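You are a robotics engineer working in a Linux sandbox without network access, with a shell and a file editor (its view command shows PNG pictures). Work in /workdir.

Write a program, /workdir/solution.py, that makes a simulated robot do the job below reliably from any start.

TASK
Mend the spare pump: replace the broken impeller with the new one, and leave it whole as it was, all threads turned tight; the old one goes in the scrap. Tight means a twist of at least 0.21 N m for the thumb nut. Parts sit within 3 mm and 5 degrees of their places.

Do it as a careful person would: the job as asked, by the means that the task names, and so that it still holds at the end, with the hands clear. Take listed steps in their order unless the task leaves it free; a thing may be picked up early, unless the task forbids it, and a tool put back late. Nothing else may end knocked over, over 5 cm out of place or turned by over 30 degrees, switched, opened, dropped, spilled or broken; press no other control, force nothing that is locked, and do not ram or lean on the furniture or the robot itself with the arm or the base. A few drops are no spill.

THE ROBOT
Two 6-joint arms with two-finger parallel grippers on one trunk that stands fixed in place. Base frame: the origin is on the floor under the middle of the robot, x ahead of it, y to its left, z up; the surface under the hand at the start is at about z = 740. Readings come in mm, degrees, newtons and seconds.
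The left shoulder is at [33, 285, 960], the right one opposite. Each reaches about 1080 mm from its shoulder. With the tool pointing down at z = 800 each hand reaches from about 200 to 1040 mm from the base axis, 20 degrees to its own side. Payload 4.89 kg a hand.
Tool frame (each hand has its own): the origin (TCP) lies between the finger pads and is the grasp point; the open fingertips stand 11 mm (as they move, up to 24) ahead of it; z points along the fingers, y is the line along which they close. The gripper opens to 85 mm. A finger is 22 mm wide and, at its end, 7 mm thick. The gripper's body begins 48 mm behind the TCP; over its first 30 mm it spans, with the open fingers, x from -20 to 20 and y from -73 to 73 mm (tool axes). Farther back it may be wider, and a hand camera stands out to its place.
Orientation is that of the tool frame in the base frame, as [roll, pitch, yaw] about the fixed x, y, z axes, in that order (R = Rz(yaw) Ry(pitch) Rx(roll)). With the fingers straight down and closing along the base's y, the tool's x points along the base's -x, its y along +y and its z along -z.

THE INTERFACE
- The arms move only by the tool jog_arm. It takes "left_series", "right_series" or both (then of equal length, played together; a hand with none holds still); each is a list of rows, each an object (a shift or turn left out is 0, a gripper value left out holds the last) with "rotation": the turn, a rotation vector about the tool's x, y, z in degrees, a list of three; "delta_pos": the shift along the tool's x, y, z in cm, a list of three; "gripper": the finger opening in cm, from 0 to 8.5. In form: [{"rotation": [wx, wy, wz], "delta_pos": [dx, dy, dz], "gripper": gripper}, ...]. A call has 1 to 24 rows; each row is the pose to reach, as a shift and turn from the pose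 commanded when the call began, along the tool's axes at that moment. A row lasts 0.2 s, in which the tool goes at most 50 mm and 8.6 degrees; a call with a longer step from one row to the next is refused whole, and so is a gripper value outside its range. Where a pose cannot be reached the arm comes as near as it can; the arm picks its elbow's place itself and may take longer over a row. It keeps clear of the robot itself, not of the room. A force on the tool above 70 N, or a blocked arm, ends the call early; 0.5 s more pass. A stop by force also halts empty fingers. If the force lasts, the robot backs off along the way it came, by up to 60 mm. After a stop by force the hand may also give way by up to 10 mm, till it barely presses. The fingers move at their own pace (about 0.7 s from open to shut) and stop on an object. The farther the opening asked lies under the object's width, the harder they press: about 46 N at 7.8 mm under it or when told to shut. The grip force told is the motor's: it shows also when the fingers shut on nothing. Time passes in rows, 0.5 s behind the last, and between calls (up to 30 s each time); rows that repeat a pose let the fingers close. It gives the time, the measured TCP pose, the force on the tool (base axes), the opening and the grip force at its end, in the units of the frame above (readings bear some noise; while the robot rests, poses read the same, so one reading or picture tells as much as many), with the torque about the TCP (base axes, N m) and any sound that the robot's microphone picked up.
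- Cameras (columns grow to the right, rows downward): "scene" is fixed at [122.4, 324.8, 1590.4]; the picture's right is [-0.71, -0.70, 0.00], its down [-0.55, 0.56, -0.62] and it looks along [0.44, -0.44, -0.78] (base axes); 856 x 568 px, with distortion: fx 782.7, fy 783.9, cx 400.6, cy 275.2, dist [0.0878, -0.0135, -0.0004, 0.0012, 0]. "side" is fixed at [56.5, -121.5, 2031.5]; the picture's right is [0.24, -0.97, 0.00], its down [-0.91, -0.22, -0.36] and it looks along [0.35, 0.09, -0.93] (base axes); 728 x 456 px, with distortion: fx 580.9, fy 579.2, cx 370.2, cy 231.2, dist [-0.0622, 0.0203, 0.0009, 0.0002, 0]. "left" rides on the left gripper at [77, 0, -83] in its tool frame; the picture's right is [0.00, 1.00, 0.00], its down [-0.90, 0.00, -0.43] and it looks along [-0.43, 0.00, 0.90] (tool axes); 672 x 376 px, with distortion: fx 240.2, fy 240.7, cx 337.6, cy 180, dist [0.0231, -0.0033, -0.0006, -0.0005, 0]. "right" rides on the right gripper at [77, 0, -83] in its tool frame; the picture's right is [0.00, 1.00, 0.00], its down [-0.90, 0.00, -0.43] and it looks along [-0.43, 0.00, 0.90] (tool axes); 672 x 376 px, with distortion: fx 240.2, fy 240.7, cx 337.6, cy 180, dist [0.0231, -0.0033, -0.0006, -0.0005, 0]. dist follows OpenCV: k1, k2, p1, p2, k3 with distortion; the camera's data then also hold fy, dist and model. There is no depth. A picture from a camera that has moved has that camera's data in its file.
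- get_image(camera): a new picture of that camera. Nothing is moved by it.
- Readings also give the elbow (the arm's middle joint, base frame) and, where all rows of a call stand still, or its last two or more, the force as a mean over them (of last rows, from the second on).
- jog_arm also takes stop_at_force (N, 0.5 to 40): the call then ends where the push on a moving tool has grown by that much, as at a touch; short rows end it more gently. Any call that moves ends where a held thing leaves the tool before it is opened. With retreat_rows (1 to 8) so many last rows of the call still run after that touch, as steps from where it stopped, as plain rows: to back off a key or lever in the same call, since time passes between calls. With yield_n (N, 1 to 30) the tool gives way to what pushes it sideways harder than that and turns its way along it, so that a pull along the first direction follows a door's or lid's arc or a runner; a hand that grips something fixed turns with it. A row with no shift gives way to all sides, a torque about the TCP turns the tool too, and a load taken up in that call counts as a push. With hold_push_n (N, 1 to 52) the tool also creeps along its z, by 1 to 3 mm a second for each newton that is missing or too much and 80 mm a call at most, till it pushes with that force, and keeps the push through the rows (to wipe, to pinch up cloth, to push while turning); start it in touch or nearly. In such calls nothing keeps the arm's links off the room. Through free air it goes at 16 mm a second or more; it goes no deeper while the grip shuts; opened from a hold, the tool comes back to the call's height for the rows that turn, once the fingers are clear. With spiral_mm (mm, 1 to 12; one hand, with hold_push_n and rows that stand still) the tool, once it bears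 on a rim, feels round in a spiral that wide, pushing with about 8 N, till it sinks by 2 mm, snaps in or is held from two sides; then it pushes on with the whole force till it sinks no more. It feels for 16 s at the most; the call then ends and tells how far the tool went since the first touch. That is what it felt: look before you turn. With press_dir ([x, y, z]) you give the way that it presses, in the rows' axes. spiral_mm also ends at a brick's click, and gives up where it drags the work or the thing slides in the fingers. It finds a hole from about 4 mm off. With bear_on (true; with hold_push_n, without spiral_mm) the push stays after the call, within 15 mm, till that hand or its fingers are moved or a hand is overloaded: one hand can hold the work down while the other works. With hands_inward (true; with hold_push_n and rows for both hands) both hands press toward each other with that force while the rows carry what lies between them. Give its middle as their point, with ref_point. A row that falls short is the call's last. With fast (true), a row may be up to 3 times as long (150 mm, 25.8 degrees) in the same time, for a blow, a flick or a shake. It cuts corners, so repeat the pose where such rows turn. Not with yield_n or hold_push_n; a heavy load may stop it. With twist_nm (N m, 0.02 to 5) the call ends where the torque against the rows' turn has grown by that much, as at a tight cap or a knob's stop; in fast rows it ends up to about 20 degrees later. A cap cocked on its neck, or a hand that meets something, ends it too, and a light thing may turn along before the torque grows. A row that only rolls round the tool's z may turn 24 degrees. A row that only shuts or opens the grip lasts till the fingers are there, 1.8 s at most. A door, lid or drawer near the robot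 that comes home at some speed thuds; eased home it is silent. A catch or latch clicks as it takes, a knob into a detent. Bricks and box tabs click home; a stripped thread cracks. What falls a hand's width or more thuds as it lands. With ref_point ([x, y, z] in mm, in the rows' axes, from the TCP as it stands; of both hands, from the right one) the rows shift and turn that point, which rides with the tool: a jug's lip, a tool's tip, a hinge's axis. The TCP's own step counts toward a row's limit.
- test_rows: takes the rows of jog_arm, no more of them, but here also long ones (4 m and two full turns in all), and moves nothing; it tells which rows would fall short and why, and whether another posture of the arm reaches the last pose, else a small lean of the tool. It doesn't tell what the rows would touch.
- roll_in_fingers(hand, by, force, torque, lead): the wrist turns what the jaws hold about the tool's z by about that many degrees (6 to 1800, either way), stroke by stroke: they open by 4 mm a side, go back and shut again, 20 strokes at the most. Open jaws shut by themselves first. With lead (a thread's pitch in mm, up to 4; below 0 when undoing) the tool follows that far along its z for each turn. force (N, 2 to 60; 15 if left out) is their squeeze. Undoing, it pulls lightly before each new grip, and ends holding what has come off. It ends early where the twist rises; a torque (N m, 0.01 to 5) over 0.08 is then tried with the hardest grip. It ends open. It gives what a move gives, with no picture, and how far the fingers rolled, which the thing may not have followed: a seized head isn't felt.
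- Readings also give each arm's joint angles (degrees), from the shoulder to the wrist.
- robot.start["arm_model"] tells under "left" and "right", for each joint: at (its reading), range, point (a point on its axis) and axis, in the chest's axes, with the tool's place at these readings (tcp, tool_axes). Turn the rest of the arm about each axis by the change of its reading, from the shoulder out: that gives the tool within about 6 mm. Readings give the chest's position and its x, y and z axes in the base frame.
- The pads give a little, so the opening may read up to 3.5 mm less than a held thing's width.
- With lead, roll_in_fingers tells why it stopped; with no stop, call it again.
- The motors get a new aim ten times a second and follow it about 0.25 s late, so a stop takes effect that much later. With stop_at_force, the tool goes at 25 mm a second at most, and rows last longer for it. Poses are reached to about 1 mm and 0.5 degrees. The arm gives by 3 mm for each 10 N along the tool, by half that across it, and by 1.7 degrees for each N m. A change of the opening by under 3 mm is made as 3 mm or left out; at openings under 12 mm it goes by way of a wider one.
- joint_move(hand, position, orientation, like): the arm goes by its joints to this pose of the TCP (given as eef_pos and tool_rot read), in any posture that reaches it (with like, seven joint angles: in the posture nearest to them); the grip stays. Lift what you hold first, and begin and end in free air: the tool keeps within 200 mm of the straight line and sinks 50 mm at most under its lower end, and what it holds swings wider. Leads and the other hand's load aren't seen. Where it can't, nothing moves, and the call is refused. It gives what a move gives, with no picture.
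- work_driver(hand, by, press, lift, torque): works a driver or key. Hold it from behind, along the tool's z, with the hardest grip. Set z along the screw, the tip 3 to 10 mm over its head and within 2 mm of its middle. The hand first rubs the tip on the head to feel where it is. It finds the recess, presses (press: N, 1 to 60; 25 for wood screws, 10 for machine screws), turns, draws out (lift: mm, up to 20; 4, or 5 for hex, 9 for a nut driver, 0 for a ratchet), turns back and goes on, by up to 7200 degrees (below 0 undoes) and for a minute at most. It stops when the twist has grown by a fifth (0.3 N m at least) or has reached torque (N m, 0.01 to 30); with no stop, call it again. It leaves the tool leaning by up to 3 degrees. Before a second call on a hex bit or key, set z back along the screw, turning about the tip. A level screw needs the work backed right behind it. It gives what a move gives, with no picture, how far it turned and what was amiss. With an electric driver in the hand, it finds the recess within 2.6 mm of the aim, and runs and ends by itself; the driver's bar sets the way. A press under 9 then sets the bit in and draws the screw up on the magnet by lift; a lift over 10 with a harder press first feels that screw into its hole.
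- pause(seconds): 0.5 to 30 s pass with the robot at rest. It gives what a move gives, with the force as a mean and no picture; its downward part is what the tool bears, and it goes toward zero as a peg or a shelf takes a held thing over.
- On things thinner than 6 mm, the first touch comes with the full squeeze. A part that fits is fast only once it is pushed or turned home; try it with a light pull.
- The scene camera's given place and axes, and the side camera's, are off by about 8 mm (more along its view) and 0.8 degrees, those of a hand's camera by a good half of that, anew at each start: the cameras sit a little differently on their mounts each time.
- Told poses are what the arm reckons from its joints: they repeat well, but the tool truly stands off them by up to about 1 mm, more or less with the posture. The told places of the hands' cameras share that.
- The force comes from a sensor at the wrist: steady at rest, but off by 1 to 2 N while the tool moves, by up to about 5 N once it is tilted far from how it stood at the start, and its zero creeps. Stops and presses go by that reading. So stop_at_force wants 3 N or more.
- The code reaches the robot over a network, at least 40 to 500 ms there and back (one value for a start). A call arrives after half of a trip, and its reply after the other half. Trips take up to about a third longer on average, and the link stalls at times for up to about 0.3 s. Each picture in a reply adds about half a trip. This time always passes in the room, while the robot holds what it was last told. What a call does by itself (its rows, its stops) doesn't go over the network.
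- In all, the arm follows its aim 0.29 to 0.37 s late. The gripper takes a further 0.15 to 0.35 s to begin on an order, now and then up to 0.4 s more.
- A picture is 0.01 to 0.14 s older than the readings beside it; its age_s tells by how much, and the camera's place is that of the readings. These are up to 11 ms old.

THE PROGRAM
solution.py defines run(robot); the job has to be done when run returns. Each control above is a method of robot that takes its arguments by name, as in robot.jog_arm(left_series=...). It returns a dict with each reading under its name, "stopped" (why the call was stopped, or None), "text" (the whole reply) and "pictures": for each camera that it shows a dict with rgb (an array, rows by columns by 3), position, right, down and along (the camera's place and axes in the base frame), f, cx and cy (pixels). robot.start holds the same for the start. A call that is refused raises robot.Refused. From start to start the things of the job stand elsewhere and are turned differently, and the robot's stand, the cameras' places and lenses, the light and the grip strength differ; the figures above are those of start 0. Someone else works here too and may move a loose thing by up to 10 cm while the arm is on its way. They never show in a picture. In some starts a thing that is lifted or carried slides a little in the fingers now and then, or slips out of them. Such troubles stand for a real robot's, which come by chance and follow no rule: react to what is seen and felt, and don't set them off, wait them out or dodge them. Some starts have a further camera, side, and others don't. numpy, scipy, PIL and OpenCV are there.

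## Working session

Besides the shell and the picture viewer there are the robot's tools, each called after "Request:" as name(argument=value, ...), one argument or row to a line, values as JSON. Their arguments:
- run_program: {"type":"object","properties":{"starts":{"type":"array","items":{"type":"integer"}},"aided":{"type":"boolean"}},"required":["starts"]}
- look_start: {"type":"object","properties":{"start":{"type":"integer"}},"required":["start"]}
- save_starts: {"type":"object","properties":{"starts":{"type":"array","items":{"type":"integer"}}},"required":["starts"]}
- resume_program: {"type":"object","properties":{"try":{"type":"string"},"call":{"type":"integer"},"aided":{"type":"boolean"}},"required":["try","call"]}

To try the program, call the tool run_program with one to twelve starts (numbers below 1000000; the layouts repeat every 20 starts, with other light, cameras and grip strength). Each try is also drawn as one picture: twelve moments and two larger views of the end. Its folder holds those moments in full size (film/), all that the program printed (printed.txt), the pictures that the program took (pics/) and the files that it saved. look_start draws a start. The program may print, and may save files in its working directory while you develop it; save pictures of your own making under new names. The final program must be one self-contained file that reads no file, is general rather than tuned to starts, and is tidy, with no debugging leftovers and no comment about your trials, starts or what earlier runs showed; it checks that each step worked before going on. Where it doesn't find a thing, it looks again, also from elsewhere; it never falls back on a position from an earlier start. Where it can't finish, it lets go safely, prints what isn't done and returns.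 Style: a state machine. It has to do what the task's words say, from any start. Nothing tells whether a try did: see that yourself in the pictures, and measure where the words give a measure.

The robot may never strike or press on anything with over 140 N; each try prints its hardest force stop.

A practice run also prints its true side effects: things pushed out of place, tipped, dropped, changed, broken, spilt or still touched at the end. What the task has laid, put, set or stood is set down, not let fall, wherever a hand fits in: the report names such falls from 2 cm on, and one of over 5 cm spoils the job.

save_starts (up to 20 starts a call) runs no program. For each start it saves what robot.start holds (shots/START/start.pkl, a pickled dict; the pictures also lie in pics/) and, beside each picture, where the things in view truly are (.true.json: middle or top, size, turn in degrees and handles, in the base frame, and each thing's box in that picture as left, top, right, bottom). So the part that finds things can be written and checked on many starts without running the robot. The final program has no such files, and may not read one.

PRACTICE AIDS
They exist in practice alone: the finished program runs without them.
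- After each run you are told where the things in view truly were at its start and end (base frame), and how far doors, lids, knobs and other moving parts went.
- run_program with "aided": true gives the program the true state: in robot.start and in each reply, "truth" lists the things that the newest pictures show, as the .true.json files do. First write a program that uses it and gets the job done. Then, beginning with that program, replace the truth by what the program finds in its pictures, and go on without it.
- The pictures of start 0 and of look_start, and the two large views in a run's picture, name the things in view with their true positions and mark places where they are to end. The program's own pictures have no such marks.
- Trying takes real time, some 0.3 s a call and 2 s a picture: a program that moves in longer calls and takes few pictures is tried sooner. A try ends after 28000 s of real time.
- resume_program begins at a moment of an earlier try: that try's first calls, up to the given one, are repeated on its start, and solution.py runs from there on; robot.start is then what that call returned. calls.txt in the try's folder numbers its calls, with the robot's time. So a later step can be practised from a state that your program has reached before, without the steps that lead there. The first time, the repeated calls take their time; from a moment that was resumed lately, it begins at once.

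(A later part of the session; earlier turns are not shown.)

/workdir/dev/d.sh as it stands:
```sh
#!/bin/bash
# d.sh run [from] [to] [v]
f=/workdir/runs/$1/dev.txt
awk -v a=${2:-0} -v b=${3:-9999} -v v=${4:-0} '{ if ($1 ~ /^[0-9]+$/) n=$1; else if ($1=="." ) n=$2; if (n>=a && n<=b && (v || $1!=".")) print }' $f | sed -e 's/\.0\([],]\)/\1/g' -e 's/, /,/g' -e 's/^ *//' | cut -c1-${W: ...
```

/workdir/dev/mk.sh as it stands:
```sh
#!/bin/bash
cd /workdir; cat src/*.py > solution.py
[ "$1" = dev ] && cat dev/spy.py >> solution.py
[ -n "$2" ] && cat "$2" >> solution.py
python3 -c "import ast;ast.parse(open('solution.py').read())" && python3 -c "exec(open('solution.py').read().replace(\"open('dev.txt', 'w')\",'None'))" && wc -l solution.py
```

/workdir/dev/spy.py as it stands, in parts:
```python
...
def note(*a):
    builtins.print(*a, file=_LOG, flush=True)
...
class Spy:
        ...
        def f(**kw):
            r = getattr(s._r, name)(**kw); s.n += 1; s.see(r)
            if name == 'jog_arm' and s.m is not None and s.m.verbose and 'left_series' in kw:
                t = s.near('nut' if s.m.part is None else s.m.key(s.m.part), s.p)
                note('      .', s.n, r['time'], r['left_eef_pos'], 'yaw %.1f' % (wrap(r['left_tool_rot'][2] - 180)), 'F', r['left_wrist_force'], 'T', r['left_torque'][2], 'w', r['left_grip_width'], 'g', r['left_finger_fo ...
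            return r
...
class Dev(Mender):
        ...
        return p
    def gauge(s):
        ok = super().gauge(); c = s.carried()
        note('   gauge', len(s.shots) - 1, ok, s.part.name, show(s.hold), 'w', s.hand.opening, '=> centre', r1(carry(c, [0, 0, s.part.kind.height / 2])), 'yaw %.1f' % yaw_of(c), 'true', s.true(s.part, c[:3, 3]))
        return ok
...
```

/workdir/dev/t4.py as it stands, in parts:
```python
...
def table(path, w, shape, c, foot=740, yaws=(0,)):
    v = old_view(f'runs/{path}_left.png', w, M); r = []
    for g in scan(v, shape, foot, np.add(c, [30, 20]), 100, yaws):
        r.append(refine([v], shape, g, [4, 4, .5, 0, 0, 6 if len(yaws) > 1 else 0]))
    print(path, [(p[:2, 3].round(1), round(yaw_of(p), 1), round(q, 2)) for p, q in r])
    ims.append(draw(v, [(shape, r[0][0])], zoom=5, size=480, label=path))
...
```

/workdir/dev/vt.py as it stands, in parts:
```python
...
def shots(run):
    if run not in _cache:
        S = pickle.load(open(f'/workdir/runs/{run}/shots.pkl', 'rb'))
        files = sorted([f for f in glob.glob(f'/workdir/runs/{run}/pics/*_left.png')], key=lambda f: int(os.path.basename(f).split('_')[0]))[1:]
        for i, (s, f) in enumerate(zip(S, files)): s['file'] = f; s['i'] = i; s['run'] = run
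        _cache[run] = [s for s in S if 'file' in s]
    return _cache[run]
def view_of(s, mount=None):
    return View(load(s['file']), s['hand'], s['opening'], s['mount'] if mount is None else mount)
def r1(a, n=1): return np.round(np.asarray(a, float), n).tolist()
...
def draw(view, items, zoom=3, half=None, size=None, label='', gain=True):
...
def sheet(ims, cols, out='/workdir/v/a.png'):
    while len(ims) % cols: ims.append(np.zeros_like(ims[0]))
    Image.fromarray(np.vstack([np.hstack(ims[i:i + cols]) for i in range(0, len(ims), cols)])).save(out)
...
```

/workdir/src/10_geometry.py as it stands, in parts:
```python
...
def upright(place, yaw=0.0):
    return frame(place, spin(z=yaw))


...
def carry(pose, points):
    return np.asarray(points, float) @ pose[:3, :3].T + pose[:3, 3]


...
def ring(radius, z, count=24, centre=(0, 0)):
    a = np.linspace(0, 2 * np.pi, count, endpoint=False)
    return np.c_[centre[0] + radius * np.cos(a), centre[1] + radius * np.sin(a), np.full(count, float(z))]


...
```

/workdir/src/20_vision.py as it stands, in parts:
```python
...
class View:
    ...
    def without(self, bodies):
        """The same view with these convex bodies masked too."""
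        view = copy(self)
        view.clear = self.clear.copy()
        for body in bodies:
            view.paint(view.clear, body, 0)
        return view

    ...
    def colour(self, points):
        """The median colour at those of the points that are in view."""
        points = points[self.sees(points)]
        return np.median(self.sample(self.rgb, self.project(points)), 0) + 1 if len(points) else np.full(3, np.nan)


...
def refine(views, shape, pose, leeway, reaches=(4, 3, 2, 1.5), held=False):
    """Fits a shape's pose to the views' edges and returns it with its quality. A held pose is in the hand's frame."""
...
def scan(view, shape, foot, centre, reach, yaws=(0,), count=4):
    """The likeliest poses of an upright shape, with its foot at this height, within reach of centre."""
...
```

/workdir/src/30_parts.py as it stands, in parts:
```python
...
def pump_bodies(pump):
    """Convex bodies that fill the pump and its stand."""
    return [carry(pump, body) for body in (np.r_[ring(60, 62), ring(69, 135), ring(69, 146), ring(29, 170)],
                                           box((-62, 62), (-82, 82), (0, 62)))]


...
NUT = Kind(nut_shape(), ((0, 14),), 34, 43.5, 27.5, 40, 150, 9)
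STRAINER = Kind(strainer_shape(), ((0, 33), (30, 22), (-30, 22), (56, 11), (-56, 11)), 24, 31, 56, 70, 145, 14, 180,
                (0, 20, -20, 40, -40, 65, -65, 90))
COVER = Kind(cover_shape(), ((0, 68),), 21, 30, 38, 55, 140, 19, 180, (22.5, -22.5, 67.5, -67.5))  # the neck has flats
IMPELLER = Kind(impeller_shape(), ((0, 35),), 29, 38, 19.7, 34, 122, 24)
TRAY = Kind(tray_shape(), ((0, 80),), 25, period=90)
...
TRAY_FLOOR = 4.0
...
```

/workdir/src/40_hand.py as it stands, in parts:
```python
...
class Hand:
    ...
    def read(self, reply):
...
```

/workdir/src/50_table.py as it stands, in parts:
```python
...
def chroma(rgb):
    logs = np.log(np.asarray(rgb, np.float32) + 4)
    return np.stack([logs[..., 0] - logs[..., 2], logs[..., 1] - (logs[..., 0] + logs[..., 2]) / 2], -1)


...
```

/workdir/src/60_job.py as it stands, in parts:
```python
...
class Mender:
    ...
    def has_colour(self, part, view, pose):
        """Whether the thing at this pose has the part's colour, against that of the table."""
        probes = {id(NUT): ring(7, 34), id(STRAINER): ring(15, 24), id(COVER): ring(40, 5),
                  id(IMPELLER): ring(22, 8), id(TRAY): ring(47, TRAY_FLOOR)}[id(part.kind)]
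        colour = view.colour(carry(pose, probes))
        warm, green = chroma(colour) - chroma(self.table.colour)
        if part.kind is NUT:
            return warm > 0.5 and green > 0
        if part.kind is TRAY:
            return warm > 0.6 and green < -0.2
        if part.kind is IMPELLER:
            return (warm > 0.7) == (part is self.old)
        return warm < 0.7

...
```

View /workdir/runs/017_start2/film.png

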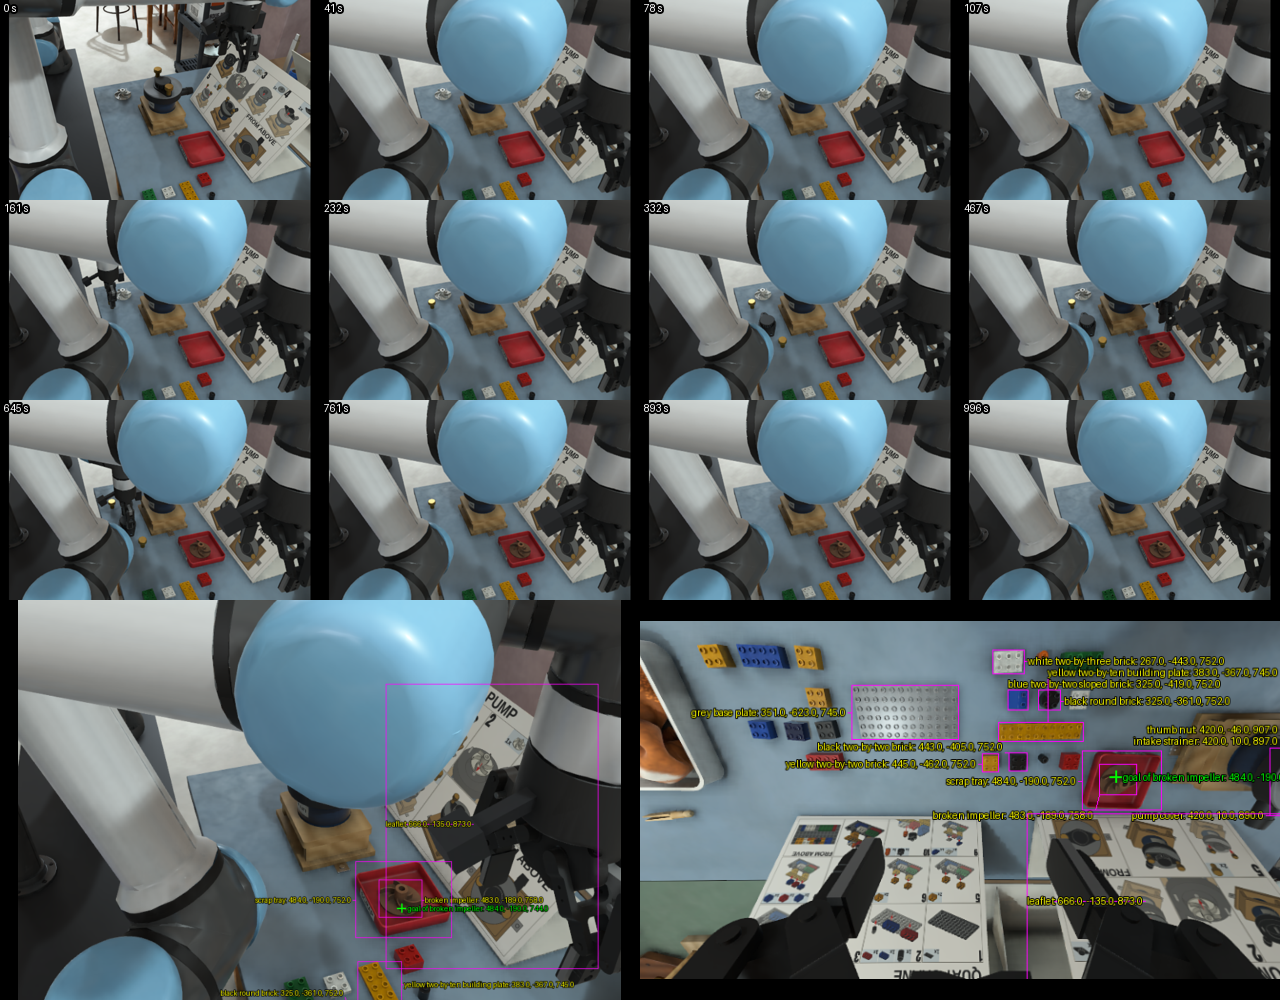

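```bash
cd /workdir && W=150 dev/d.sh 017_start2 236 246 1;  W=150 dev/d.sh 017_start2 303 312 1; W=150 dev/d.sh 017_start2 334 340 1; W=150 dev/d.sh 017_start2 393 425 1
```

```text
. 236 551.5 [419.7,10.2,928] yaw 0.2 F [-0.2,0.2,-0.1] T 0.0 w 20.4 g 44.9  ([420,10,905],123,0)
. 237 554.5 [420,10.4,919.3] yaw 0.2 F [-0.8,0.9,3] T 0.02 w 20.4 g 45.0  ([420,10,896],122,0)
. 238 557.1 [420.3,10.5,900.6] yaw 0.2 F [-2.2,2.9,10.1] T 0.02 w 20.4 g 44.7  ([420,10,877],121,1)
enter new impeller True rel seat [0.2,0,2]
. 239 559.1 [420.2,10.5,900.6] yaw 0.3 F [-0.1,0.2,0.7] T 0.01 w 34.0 g 0.0  ([420,10,877],121,1)
. 240 560.9 [419.9,10.5,928.3] yaw 0.3 F [-0.6,0.9,-0.8] T -0.01 w 34.0 g 0.0  ([420,10,877],121,1)
240 560.9 press_home new impeller
. 241 562.4 [420,10.7,947] yaw 0.2 F [-1,0.3,-0.4] T -0.01 w 34.0 g 0.0  ([420,10,877],121,1)
. 242 564.1 [420,10.7,947] yaw 0.3 F [-0.7,0.2,-0.5] T -0.01 w 0.0 g 34.9  ([420,10,877],121,1)
. 243 568.0 [419.4,10.5,914.8] yaw 0.3 F [-1.1,0,0.8] T 0.01 w 0.0 g 35.3 STOP ([420,10,877],121,1)
. 244 571.5 [419.5,10.4,914] yaw 0.2 F [-8.9,8.1,48.1] T 0.01 w 0.0 g 34.6  ([420,10,876],121,0)
. 245 573.5 [419.1,10.6,919] yaw 0.2 F [-0.2,0.2,-0.6] T -0.01 w 0.0 g 34.9  ([420,10,876],121,0)
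. 246 575.4 [420.1,10.2,939.8] yaw 0.3 F [-0.1,0.6,-1.2] T -0.01 w 0.0 g 34.7  ([420,10,876],121,0)
246 575.4 check_seat new impeller
. 303 700.2 [420.3,-45.5,958.9] yaw 115.1 F [-0.3,0.8,-0.6] T 0.01 w 27.6 g 44.9  ([420,-46,932],-12,1)
gauge 55 True right thumb nut [-0.3,-0.1,-42.9] yaw -0.1 tilt 0.2 w 27.6 => centre [420.5,-45.8,933] yaw 115.0 true ([420,-46,932],-12,1)
. 305 702.3 [419.2,-45.4,947.2] yaw 115.1 F [-0.2,0.6,-0.2] T 0.01 w 27.6 g 44.7  ([419,-46,920],-12,1)
. 306 704.7 [419.7,-45.6,940.7] yaw 115.1 F [-0.4,0.2,-0.2] T 0.02 w 27.6 g 45.3 STOP ([420,-46,913],-13,0)
enter right thumb nut True rel seat [0.7,-0.4,7.5]
306 704.7 screw_on right thumb nut
. 307 705.9 [419.7,-45.6,940.7] yaw 115.1 F [-0.7,0.2,2.4] T 0.03 w 27.6 g 44.4  ([420,-46,913],-13,0)
. 308 710.1 [419.7,-45.5,939.8] yaw -165.0 F [0.2,0,0.4] T 0.05 w 27.6 g 45.2  ([420,-46,912],67,0)
. 309 711.7 [419.7,-45.5,939.8] yaw -165.0 F [0.1,-0.1,0.9] T 0.03 w 40.4 g 0.1  ([420,-46,912],67,0)
. 310 713.1 [419.6,-45.6,938.8] yaw -165.0 F [-0.2,0.1,0.5] T 0.02 w 40.4 g 0.1  ([420,-46,912],67,0)
. 311 716.7 [419.7,-45.5,938.8] yaw 115.2 F [0.2,0.9,0.1] T 0.02 w 40.4 g 0.1  ([420,-46,912],67,0)
. 312 722.4 [419.8,-45.5,938.1] yaw -165.1 F [-0.3,0.1,-2.4] T 0.0 w 27.1 g 34.7  ([420,-46,911],147,0)
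. 334 789.2 [419.1,-45.4,934.6] yaw -165.0 F [0.1,0.5,0.3] T 0.0 w 40.4 g 0.0  ([420,-46,908],-173,0)
. 335 792.8 [419.2,-45.6,933.8] yaw 115.2 F [-0.3,-0.2,0] T 0.01 w 40.4 g 0.1  ([420,-46,908],-173,0)
. 336 796.2 [419.6,-45.6,933.5] yaw -76.3 F [1,-0.9,0.4] T -0.19 w 27.1 g 35.0 STOP ([420,-46,907],-2,0)
. 337 798.0 [419.6,-45.6,933.5] yaw -74.5 F [0.3,0.4,0] T 0.02 w 40.0 g 0.1  ([420,-46,907],0,0)
. 338 799.8 [419.9,-45.5,965.5] yaw -74.5 F [-0.2,0.4,-0.6] T 0.0 w 40.0 g 0.1  ([420,-46,907],0,0)
. 339 801.2 [419.9,-45.5,965.5] yaw -76.2 F [-0.1,0.7,-0.7] T 0.01 w 40.0 g 0.0  ([420,-46,907],0,0)
339 801.2 check_seat right thumb nut
. 340 802.6 [419.9,-45.5,968.8] yaw -76.2 F [0.1,0.5,-0.5] T -0.01 w 40.0 g 0.1  ([420,-46,907],0,0)
393 940.0 next_job left thumb nut
393 940.0 tighten right thumb nut
. 394 943.4 [419.3,-45.7,969.3] yaw 59.9 F [-0.2,1.1,-0.7] T 0.01 w 40.0 g 0.0  ([420,-46,907],0,0)
. 395 944.8 [419.4,-45.5,964.2] yaw 59.9 F [0.4,0.9,-0.4] T 0.03 w 40.0 g 0.1  ([420,-46,907],0,0)
. 396 947.6 [419.4,-45.7,933.9] yaw 59.9 F [-0.2,0.5,-0.1] T 0.02 w 40.0 g 0.0  ([420,-46,907],0,0)
. 397 949.4 [419.6,-45.8,934] yaw 59.9 F [0.2,1,-0.2] T 0.04 w 28.1 g 44.4  ([420,-46,907],0,0)
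. 398 951.0 [419.6,-45.8,933.9] yaw 56.6 F [-0.9,0.8,2] T 0.28 w 28.1 g 44.8  ([420,-46,907],-3,0)
. 399 952.6 [419.6,-45.7,933.9] yaw 52.5 F [0.7,0.4,0.3] T 0.17 w 28.1 g 45.1  ([420,-46,907],-4,0)
. 400 954.2 [419.6,-45.7,933.9] yaw 48.5 F [0.5,0.6,0] T 0.21 w 27.6 g 44.7  ([420,-46,907],-4,0)
. 401 955.9 [419.7,-45.6,933.9] yaw 44.1 F [-0.3,1.3,1.1] T 0.1 w 27.1 g 44.7  ([420,-46,907],-4,0)
. 402 957.5 [419.7,-45.6,933.9] yaw 40.5 F [0.6,0,1.4] T 0.2 w 26.8 g 45.1  ([420,-46,907],-5,0)
. 403 959.1 [419.8,-45.5,933.9] yaw 36.8 F [1,-0.3,-0.5] T 0.37 w 27.1 g 45.6  ([420,-46,907],-7,0)
. 404 960.8 [419.9,-45.5,933.9] yaw 33.0 F [1.5,-1.2,-0.1] T 0.31 w 27.1 g 44.6  ([420,-46,907],-10,0)
. 405 962.3 [419.9,-45.5,933.9] yaw 29.0 F [-0.4,1.1,0.6] T 0.51 w 27.1 g 45.1  ([420,-46,907],-13,0)
. 406 963.9 [420.1,-45,934] yaw 25.0 F [0.8,0,-0.1] T 0.39 w 27.6 g 44.3  ([420,-46,907],-16,0)
. 407 965.5 [420,-45.3,934.1] yaw 24.3 F [0.8,0,0.4] T 0.0 w 40.4 g 0.1  ([420,-46,907],-16,0)
. 408 967.3 [419.5,-45.5,965.7] yaw 24.3 F [-0.2,-0.3,-1.1] T 0.02 w 40.4 g 0.1  ([420,-46,907],-16,0)
408 967.3 next_job right thumb nut
408 967.3 tighten left thumb nut
. 409 968.8 [419.5,-45.6,969.9] yaw 24.3 F [0.1,-0.1,-1.1] T 0.01 w 40.4 g 0.1  ([420,-46,907],-16,0)
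. 410 971.0 [419.7,66.3,969.2] yaw 60.0 F [0,-0.1,-0.3] T 0.01 w 40.4 g 0.1  ([420,66,907],-4,0)
. 411 972.4 [420.1,66.3,963.5] yaw 60.0 F [-0.1,0.5,-0.3] T 0.02 w 40.4 g 0.1  ([420,66,907],-4,0)
. 412 975.2 [420.1,66.9,933.5] yaw 59.9 F [-0.2,0.4,-0.3] T 0.03 w 40.4 g 0.0  ([420,66,907],-4,0)
. 413 976.8 [419.7,66.8,933.5] yaw 60.0 F [-1.2,0.9,0.1] T 0.08 w 28.1 g 44.8  ([420,66,907],-4,0)
. 414 978.5 [419.8,66.8,933.4] yaw 56.5 F [-1.4,1.3,1.8] T 0.39 w 28.1 g 45.4  ([420,66,907],-6,0)
. 415 980.1 [419.9,66.8,933.4] yaw 52.3 F [1.1,-1.5,-0.1] T 0.3 w 28.1 g 44.7  ([420,66,907],-6,0)
. 416 981.7 [420,66.8,933.4] yaw 48.4 F [1.1,-0.3,-0.2] T 0.23 w 28.1 g 44.6  ([420,66,907],-7,0)
. 417 983.3 [420,66.8,933.4] yaw 44.1 F [-0.8,0.3,0.4] T 0.14 w 27.6 g 44.3  ([420,66,907],-7,0)
. 418 985.0 [420.1,66.8,933.4] yaw 40.1 F [0.4,0.3,-0.2] T 0.15 w 27.1 g 44.9  ([420,66,907],-7,0)
. 419 986.6 [420.2,66.8,933.3] yaw 36.4 F [-1,0.6,0.9] T 0.36 w 27.1 g 44.8  ([420,66,907],-7,0)
. 420 988.2 [420.3,66.8,933.3] yaw 32.8 F [-0.8,0.5,2.2] T 0.53 w 27.1 g 45.1  ([420,66,907],-9,0)
. 421 989.8 [420.2,66.8,933.3] yaw 32.2 F [-0.1,0.1,-0.2] T 0.02 w 40.0 g 0.0  ([420,66,907],-10,0)
. 422 991.6 [420.1,66.9,965.5] yaw 32.2 F [0.2,0.8,-0.9] T 0.02 w 40.0 g 0.0  ([420,66,907],-10,0)
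422 991.6 next_job left thumb nut
422 991.6 finish left thumb nut
. 423 993.0 [419.9,67.1,969.8] yaw 32.2 F [-0.3,0.6,-0.9] T 0.02 w 40.0 g 0.1  ([420,66,907],-10,0)
. 424 995.2 [399.3,10.8,1069.9] yaw -0.2 F [0.6,0.3,-1.1] T 0.01 w 40.0 g 0.1  ([420,66,907],-10,0)
```

```bash
cd /workdir && dev/d.sh 017_start0 150 | grep -v next_job
```

```text
152 355.0 lift broken impeller
153 358.1 scrap broken impeller
sight 27 scrap tray [524.4,-182.5,740.2] yaw -17.4 tilt 0.0 true ([525,-182,752],-107,0)
gauge 28 True broken impeller [0.5,-0.3,-38.3] yaw 0.2 tilt 0.5 w 20.6 => centre [525.6,-182.9,803.5] yaw 0.1 true ([525,-183,803],-90,0)
sight 29 broken impeller False true ([524,-183,758],-90,0)
sight 29 scrap tray [524.3,-182.5,740.4] yaw -17.5 tilt 0.0 true ([525,-182,752],-107,0)
!! SETBACK 167 383.6 scrap broken impeller the broken impeller is not in the tray [('new impeller',[575,165,754],178,0),('pump cover',[432,185,751],-90,0),('intake strainer',[384,10,752],-90
169 387.0 locate broken impeller
sight 30 broken impeller [524.8,-182.6,740.4] yaw -0.0 tilt 0.0 true ([524,-183,758],-90,0)
sight 31 broken impeller False true ([524,-183,758],-90,0)
!! SETBACK 175 398.9 locate broken impeller the broken impeller is no longer where it was [('new impeller',[575,165,754],178,0),('pump cover',[432,185,751],-90,0),('intake strainer',[384,10,
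177 402.3 locate broken impeller
sight 32 broken impeller [524.8,-182.8,740.3] yaw -0.0 tilt 0.0 true ([524,-183,758],-90,0)
sight 33 broken impeller False true ([524,-183,758],-90,0)
!! SETBACK 183 414.5 locate broken impeller the broken impeller is no longer where it was [('new impeller',[575,165,754],178,0),('pump cover',[432,185,751],-90,0),('intake strainer',[384,10,
185 417.9 locate broken impeller
sight 34 broken impeller [524.6,-182.9,740.4] yaw -0.0 tilt 0.0 true ([524,-183,758],-90,0)
sight 35 broken impeller [527,-182.4,740.8] yaw -0.0 tilt 0.0 true ([524,-183,758],-90,0)
191 429.9 grasp broken impeller
194 436.4 lift broken impeller
195 438.3 scrap broken impeller
sight 36 scrap tray [525,-180.3,740.3] yaw -17.5 tilt 0.0 true ([525,-182,752],-107,0)
gauge 37 True broken impeller [-2.5,0.1,-38.4] yaw -0.1 tilt 1.5 w 20.6 => centre [523.5,-180.6,806.7] yaw 0.0 true ([523,-181,807],-89,0)
sight 38 broken impeller [525,-181.3,744.1] yaw 0.0 tilt 0.0 true ([525,-181,758],-89,0)
sight 38 scrap tray [524.2,-182.3,740.4] yaw -17.4 tilt 0.0 true ([525,-182,752],-107,0)
209 463.8 locate new impeller
sight 39 new impeller [575.2,165,740.2] yaw -0.0 tilt 0.0 true ([575,165,754],178,0)
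sight 40 new impeller [575.9,165.3,740.2] yaw -0.0 tilt 0.0 true ([575,165,754],178,0)
215 477.8 grasp new impeller
218 483.8 lift new impeller
219 485.6 fit new impeller
gauge 41 True new impeller [0.3,0,-37.5] yaw -0.1 tilt 0.3 w 20.6 => centre [519.3,9.6,918] yaw 0.0 true ([519,10,917],178,0)
enter new impeller True rel seat [0.6,0.1,0.7]
228 503.5 press_home new impeller
234 517.1 check_seat new impeller
off seat 42 0.5397579188279451 ([520,10,876],178,0)
236 518.3 locate cover
sight 43 cover [431.6,185.3,739.8] yaw 0.1 tilt 0.0 true ([432,185,751],-90,0)
sight 44 cover [432.1,185.4,740.6] yaw 0.3 tilt 0.0 true ([432,185,751],-90,0)
242 532.0 grasp cover
245 539.2 lift cover
246 541.0 fit cover
gauge 45 True cover [-0.6,-0,-29.7] yaw 22.3 tilt 0.1 w 36.8 => centre [520,10.4,926] yaw -0.3 true ([520,10,925],-90,0)
enter cover True rel seat [0.2,0.4,0.7]
254 558.2 check_seat cover
off seat 46 0.08333129647360238 ([520,10,891],-90,0)
258 562.6 locate strainer
sight 47 strainer [383.8,9.9,740.4] yaw -0.4 tilt 0.0 true ([384,10,752],-90,0)
sight 48 strainer [384.3,10.1,740.4] yaw -0.3 tilt 0.0 true ([384,10,752],-90,0)
264 575.5 grasp strainer
267 582.7 lift strainer
268 584.6 fit strainer
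gauge 49 True strainer [0,-0.3,-30.5] yaw 5.2 tilt 2.0 w 55.6 => centre [520,9.7,928.3] yaw 4.9 true ([520,10,928],-85,0)
enter strainer True rel seat [0.4,-0.2,0.4]
276 600.7 check_seat strainer
off seat 50 -0.01236585699632542 ([521,10,897],-90,0)
278 601.9 locate right thumb nut
sight 51 right thumb nut [344.4,104.6,740.3] yaw -0.0 tilt 0.0 true ([344,105,757],-125,0)
sight 52 right thumb nut [344.2,104.9,740.4] yaw -0.0 tilt 0.0 true ([344,105,757],-125,0)
284 614.7 grasp right thumb nut
287 620.8 lift right thumb nut
288 622.6 fit right thumb nut
## 290 626.7 stopped in row 5 (left hand): the held thing left the tool; the commanded pose is now the measured one [397.4  59.1 982.3]
## heard 290 626.7 thud
!! SETBACK 290 626.7 fit right thumb nut the part left the fingers [('new impeller',[520,10,876],178,0),('pump cover',[520,10,891],-90,0),('intake strainer',[521,10,897],-90,0),('thumb nut',
292 630.2 locate right thumb nut
sight 53 right thumb nut [376.4,76.4,740.3] yaw 34.7 tilt 0.0 true ([376,77,757],-116,0)
sight 54 right thumb nut [376.4,76.1,740.4] yaw 34.7 tilt 0.0 true ([376,77,757],-116,0)
297 641.1 grasp right thumb nut
300 646.8 lift right thumb nut
301 648.6 fit right thumb nut
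gauge 55 True right thumb nut [-0.4,0.2,-42.9] yaw 34.8 tilt 0.2 w 28.0 => centre [519.4,-46.4,933] yaw 149.8 true ([519,-46,932],-1,1)
enter right thumb nut True rel seat [0.4,-0.1,7.1]
307 661.5 screw_on right thumb nut
339 750.5 check_seat right thumb nut
off seat 56 0.9376172309781623 ([520,-46,907],21,0)
342 754.8 locate left thumb nut
sight 57 left thumb nut [408,-110,740.4] yaw -0.0 tilt 0.0 true ([408,-110,757],-126,0)
sight 58 left thumb nut False true None
!! SETBACK 347 766.2 locate left thumb nut the left thumb nut is no longer where it was []
349 769.5 locate left thumb nut
sight 59 left thumb nut [352.8,-185.1,740.2] yaw -0.0 tilt 0.0 true None
sight 60 left thumb nut False true None
!! SETBACK 355 781.6 locate left thumb nut the left thumb nut is no longer where it was []
357 784.9 locate left thumb nut
sight 61 left thumb nut [349.5,-190.9,740.3] yaw -0.0 tilt 0.0 true None
sight 62 left thumb nut False true None
!! SETBACK 363 796.9 locate left thumb nut the left thumb nut is no longer where it was []
```

```bash
cd /workdir && W=170 dev/d.sh 017_start0 342 356 1; python3 -c "
import sys; sys.path.insert(0,'/workdir/dev')
from vt import *
S=shots('017_start0')
sheet([draw(view_of(S[i]),[],zoom=1,label=str(i)) for i in (57,58,59,60,29,31)],2)"
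```

```text
342 754.8 next_job right thumb nut
342 754.8 locate left thumb nut
. 343 756.8 [447.9,-110.6,990.3] yaw 0.2 F [0.1,-0.3,0.5] T -0.01 w 85.0 g 0.1  ([520,-46,907],21,0)
sight 57 left thumb nut [408,-110,740.4] yaw -0.0 tilt 0.0 true ([408,-110,757],-126,0)
. 345 759.2 [408.1,-109.8,969.7] yaw 0.2 F [0.4,-0.5,0] T 0.0 w 39.9 g 0.0  ([520,-46,907],21,0)
. 346 766.2 [408.5,-110,820.4] yaw 0.2 F [-0.4,0,1.1] T 0.0 w 39.9 g 0.1  None
sight 58 left thumb nut False true None
!! SETBACK 347 766.2 locate left thumb nut the left thumb nut is no longer where it was []
. 348 767.6 [408.5,-110,820.5] yaw 0.2 F [-0.1,0.1,1.2] T 0.02 w 39.9 g 0.0  None
. 349 769.5 [408.1,-109.6,860.2] yaw 0.2 F [0,-0.2,0.1] T -0.02 w 39.9 g 0.1  None
349 769.5 locate left thumb nut
. 350 771.1 [408.1,-109.8,969.6] yaw 0.2 F [0.1,-0.2,0.4] T 0.0 w 39.9 g 0.0  None
. 351 772.5 [448.6,-110.4,990.6] yaw -0.3 F [-0.2,-0.6,0.8] T -0.02 w 39.9 g 0.1  None
sight 59 left thumb nut [352.8,-185.1,740.2] yaw -0.0 tilt 0.0 true None
. 353 774.6 [351.9,-185.4,969.1] yaw -0.3 F [0.5,-0.1,1] T -0.01 w 39.9 g 0.1  None
. 354 781.6 [352.9,-184.7,819.4] yaw 0.2 F [-0.6,0.1,1.1] T 0.01 w 39.9 g 0.1  None
sight 60 left thumb nut False true None
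!! SETBACK 355 781.6 locate left thumb nut the left thumb nut is no longer where it was []
. 356 783.1 [352.9,-184.7,819.6] yaw 0.2 F [-0.3,-0.1,0.9] T 0.01 w 39.9 g 0.1  None
```

View /workdir/v/a.png

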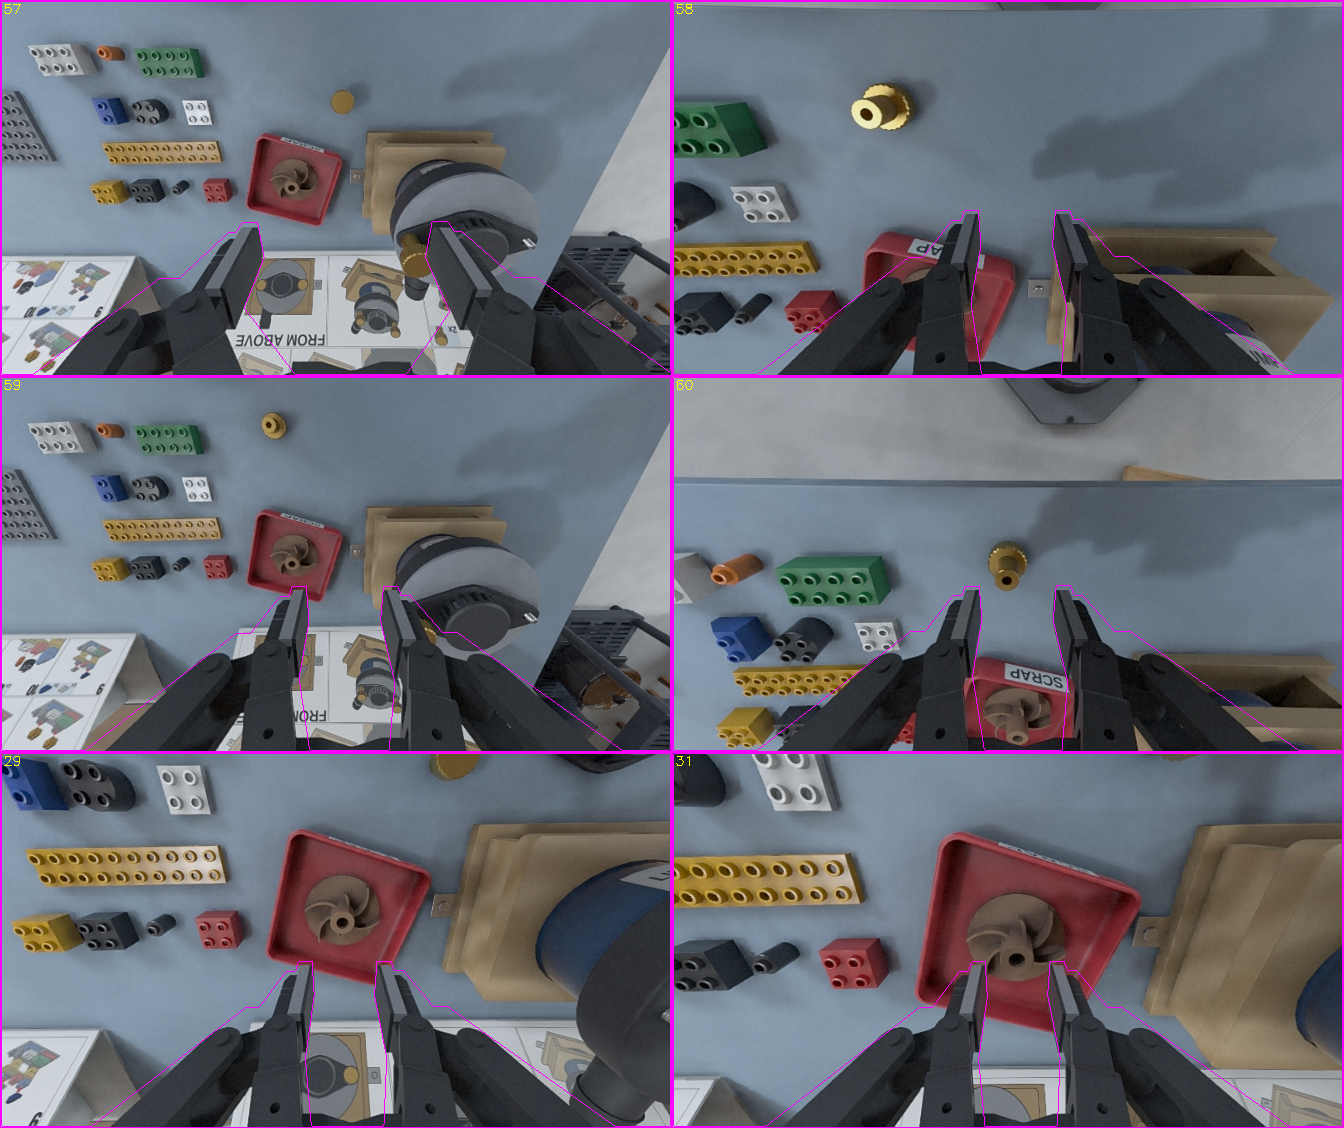

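```bash
cd /workdir && cat > dev/t6.py <<'E'
from vt import *
ims=[]
for run,idx,c in (('017_start0',(29,31,38),(524,-183)),('017_start2',(30,35,40),(483,-188))):
    S=shots(run)
    for i in idx:
        v=view_of(S[i]).without(pump_bodies(S[i]['pump']))
        gs=scan(v,IMPELLER.shape,744,c,100)
        fits=[refine([v],IMPELLER.shape,g,(4,4,.5,0,0,0)) for g in gs]
        p,q=refine([v],IMPELLER.shape,upright([*c,744]),(4,4,.5,0,0,0))
        print(run,i,[(r1(f[0][:2,3]),round(f[1],2)) for f in fits],round(q,2),'grain',round(v.grain,2),v.colour(carry(p,ring(22,8))),chroma(v.colour(carry(p,ring(22,8)))))
        ims.append(draw(v,[(IMPELLER.shape,p)],zoom=5,size=420,label='%.2f'%q))
sheet(ims,3)
E
python3 dev/t6.py
```

```text
017_start0 29 [([524.7, -182.8], 0.75), ([483.7, -281.8], 0.22), ([546.7, -240.4], 0.19), ([506.3, -172.2], 0.23)] 0.75 grain 1.51 [56.273438 42.78418  35.558594] [ 0.42110872 -0.04279232]
017_start0 31 [([525.3, -182.6], 0.62), ([539.4, -283.8], 0.2), ([468.6, -277.6], 0.19), ([482.3, -276.8], 0.21)] 0.61 grain 1.47 [57.06299  42.89209  34.813965] [ 0.45312595 -0.03749394]
017_start0 38 [([525.2, -181.3], 0.75), ([484.1, -281.6], 0.23), ([548.0, -240.6], 0.16), ([506.8, -170.7], 0.25)] 0.75 grain 1.45 [51.475098 38.32422  31.420898] [ 0.44863248 -0.04625893]
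017_start2 30 [([482.3, -186.8], 0.68), ([430.2, -284.8], 0.27), ([445.2, -284.8], 0.26), ([464.0, -175.9], 0.23)] 0.67 grain 2.18 [100.17578   68.299805  49.77539 ] [ 0.6612637  -0.03462648]
017_start2 35 [([482.8, -187.7], 0.68), ([430.2, -284.9], 0.3), ([445.4, -284.8], 0.26), ([464.8, -177.1], 0.2)] 0.68 grain 2.12 [95.90625 65.4541  47.41992] [ 0.66420674 -0.03146315]
017_start2 40 [([483.0, -187.8], 0.67), ([430.6, -285.0], 0.29), ([445.6, -285.1], 0.24), ([464.8, -177.2], 0.24)] 0.67 grain 2.16 [97.26953  66.618164 46.365234] [ 0.6984844  -0.01125574]
```

View /workdir/v/a.png

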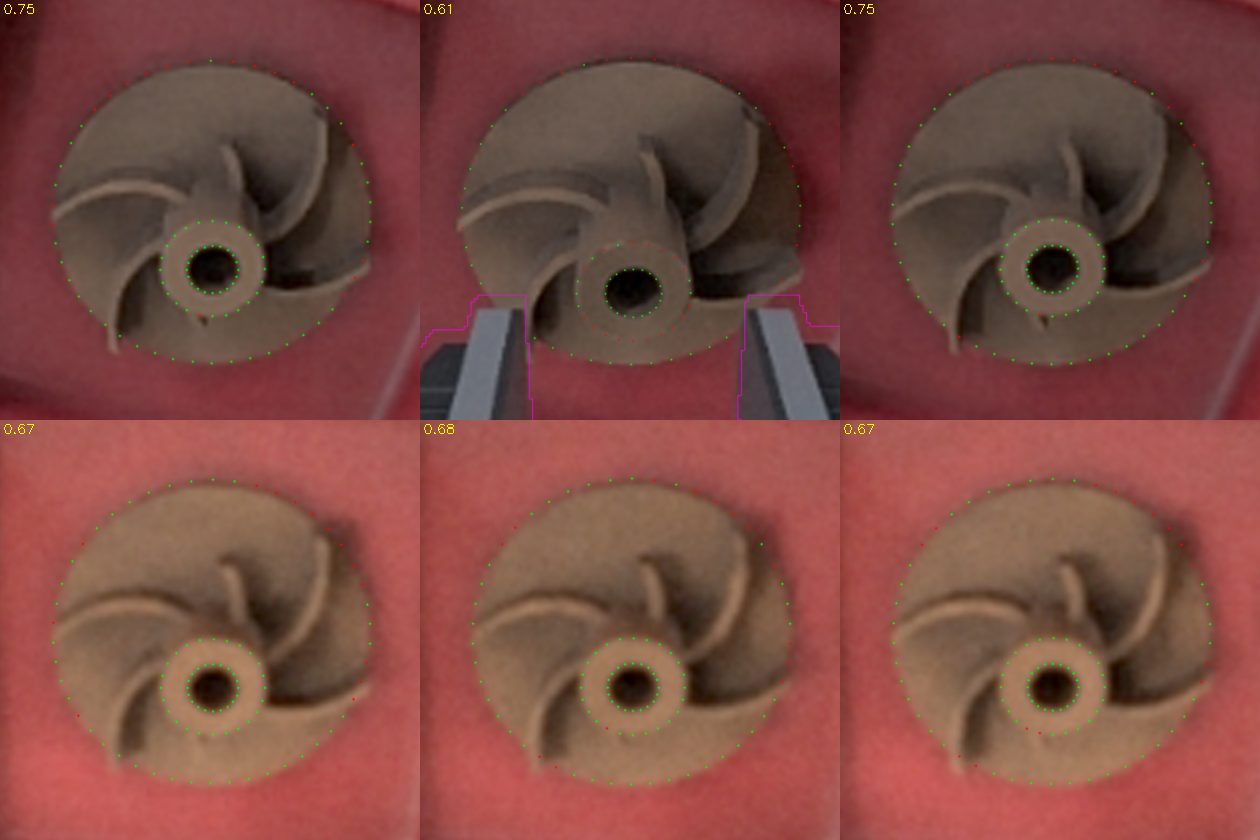

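```bash
cd /workdir && python3 - <<'E'
def sub(path, old, new):
    s=open(path).read(); assert s.count(old)>=1, old; open(path,'w').write(s.replace(old,new,1))
J='src/60_job.py'
sub(J,'return (warm > 0.7) == (part is self.old)','return (warm > 0.52) == (part is self.old)')
sub('dev/spy.py','''    def gauge(s):''','''    def has_colour(s, part, view, pose):
        ok = super().has_colour(part, view, pose)
        probes = {id(NUT): ring(7, 34), id(STRAINER): ring(15, 24), id(COVER): ring(40, 5), id(IMPELLER): ring(22, 8), id(TRAY): ring(47, TRAY_FLOOR)}[id(part.kind)]
        c = view.colour(carry(pose, probes)); note('   colour', len(s.shots) - 1, part.name, ok, np.round(chroma(c) - chroma(s.table.colour), 2).tolist(), r1(c), r1(s.table.colour), r1(pose[:2, 3]))
        return ok
    def gauge(s):''')
E
dev/mk.sh dev
```

```text
1209 solution.py
```

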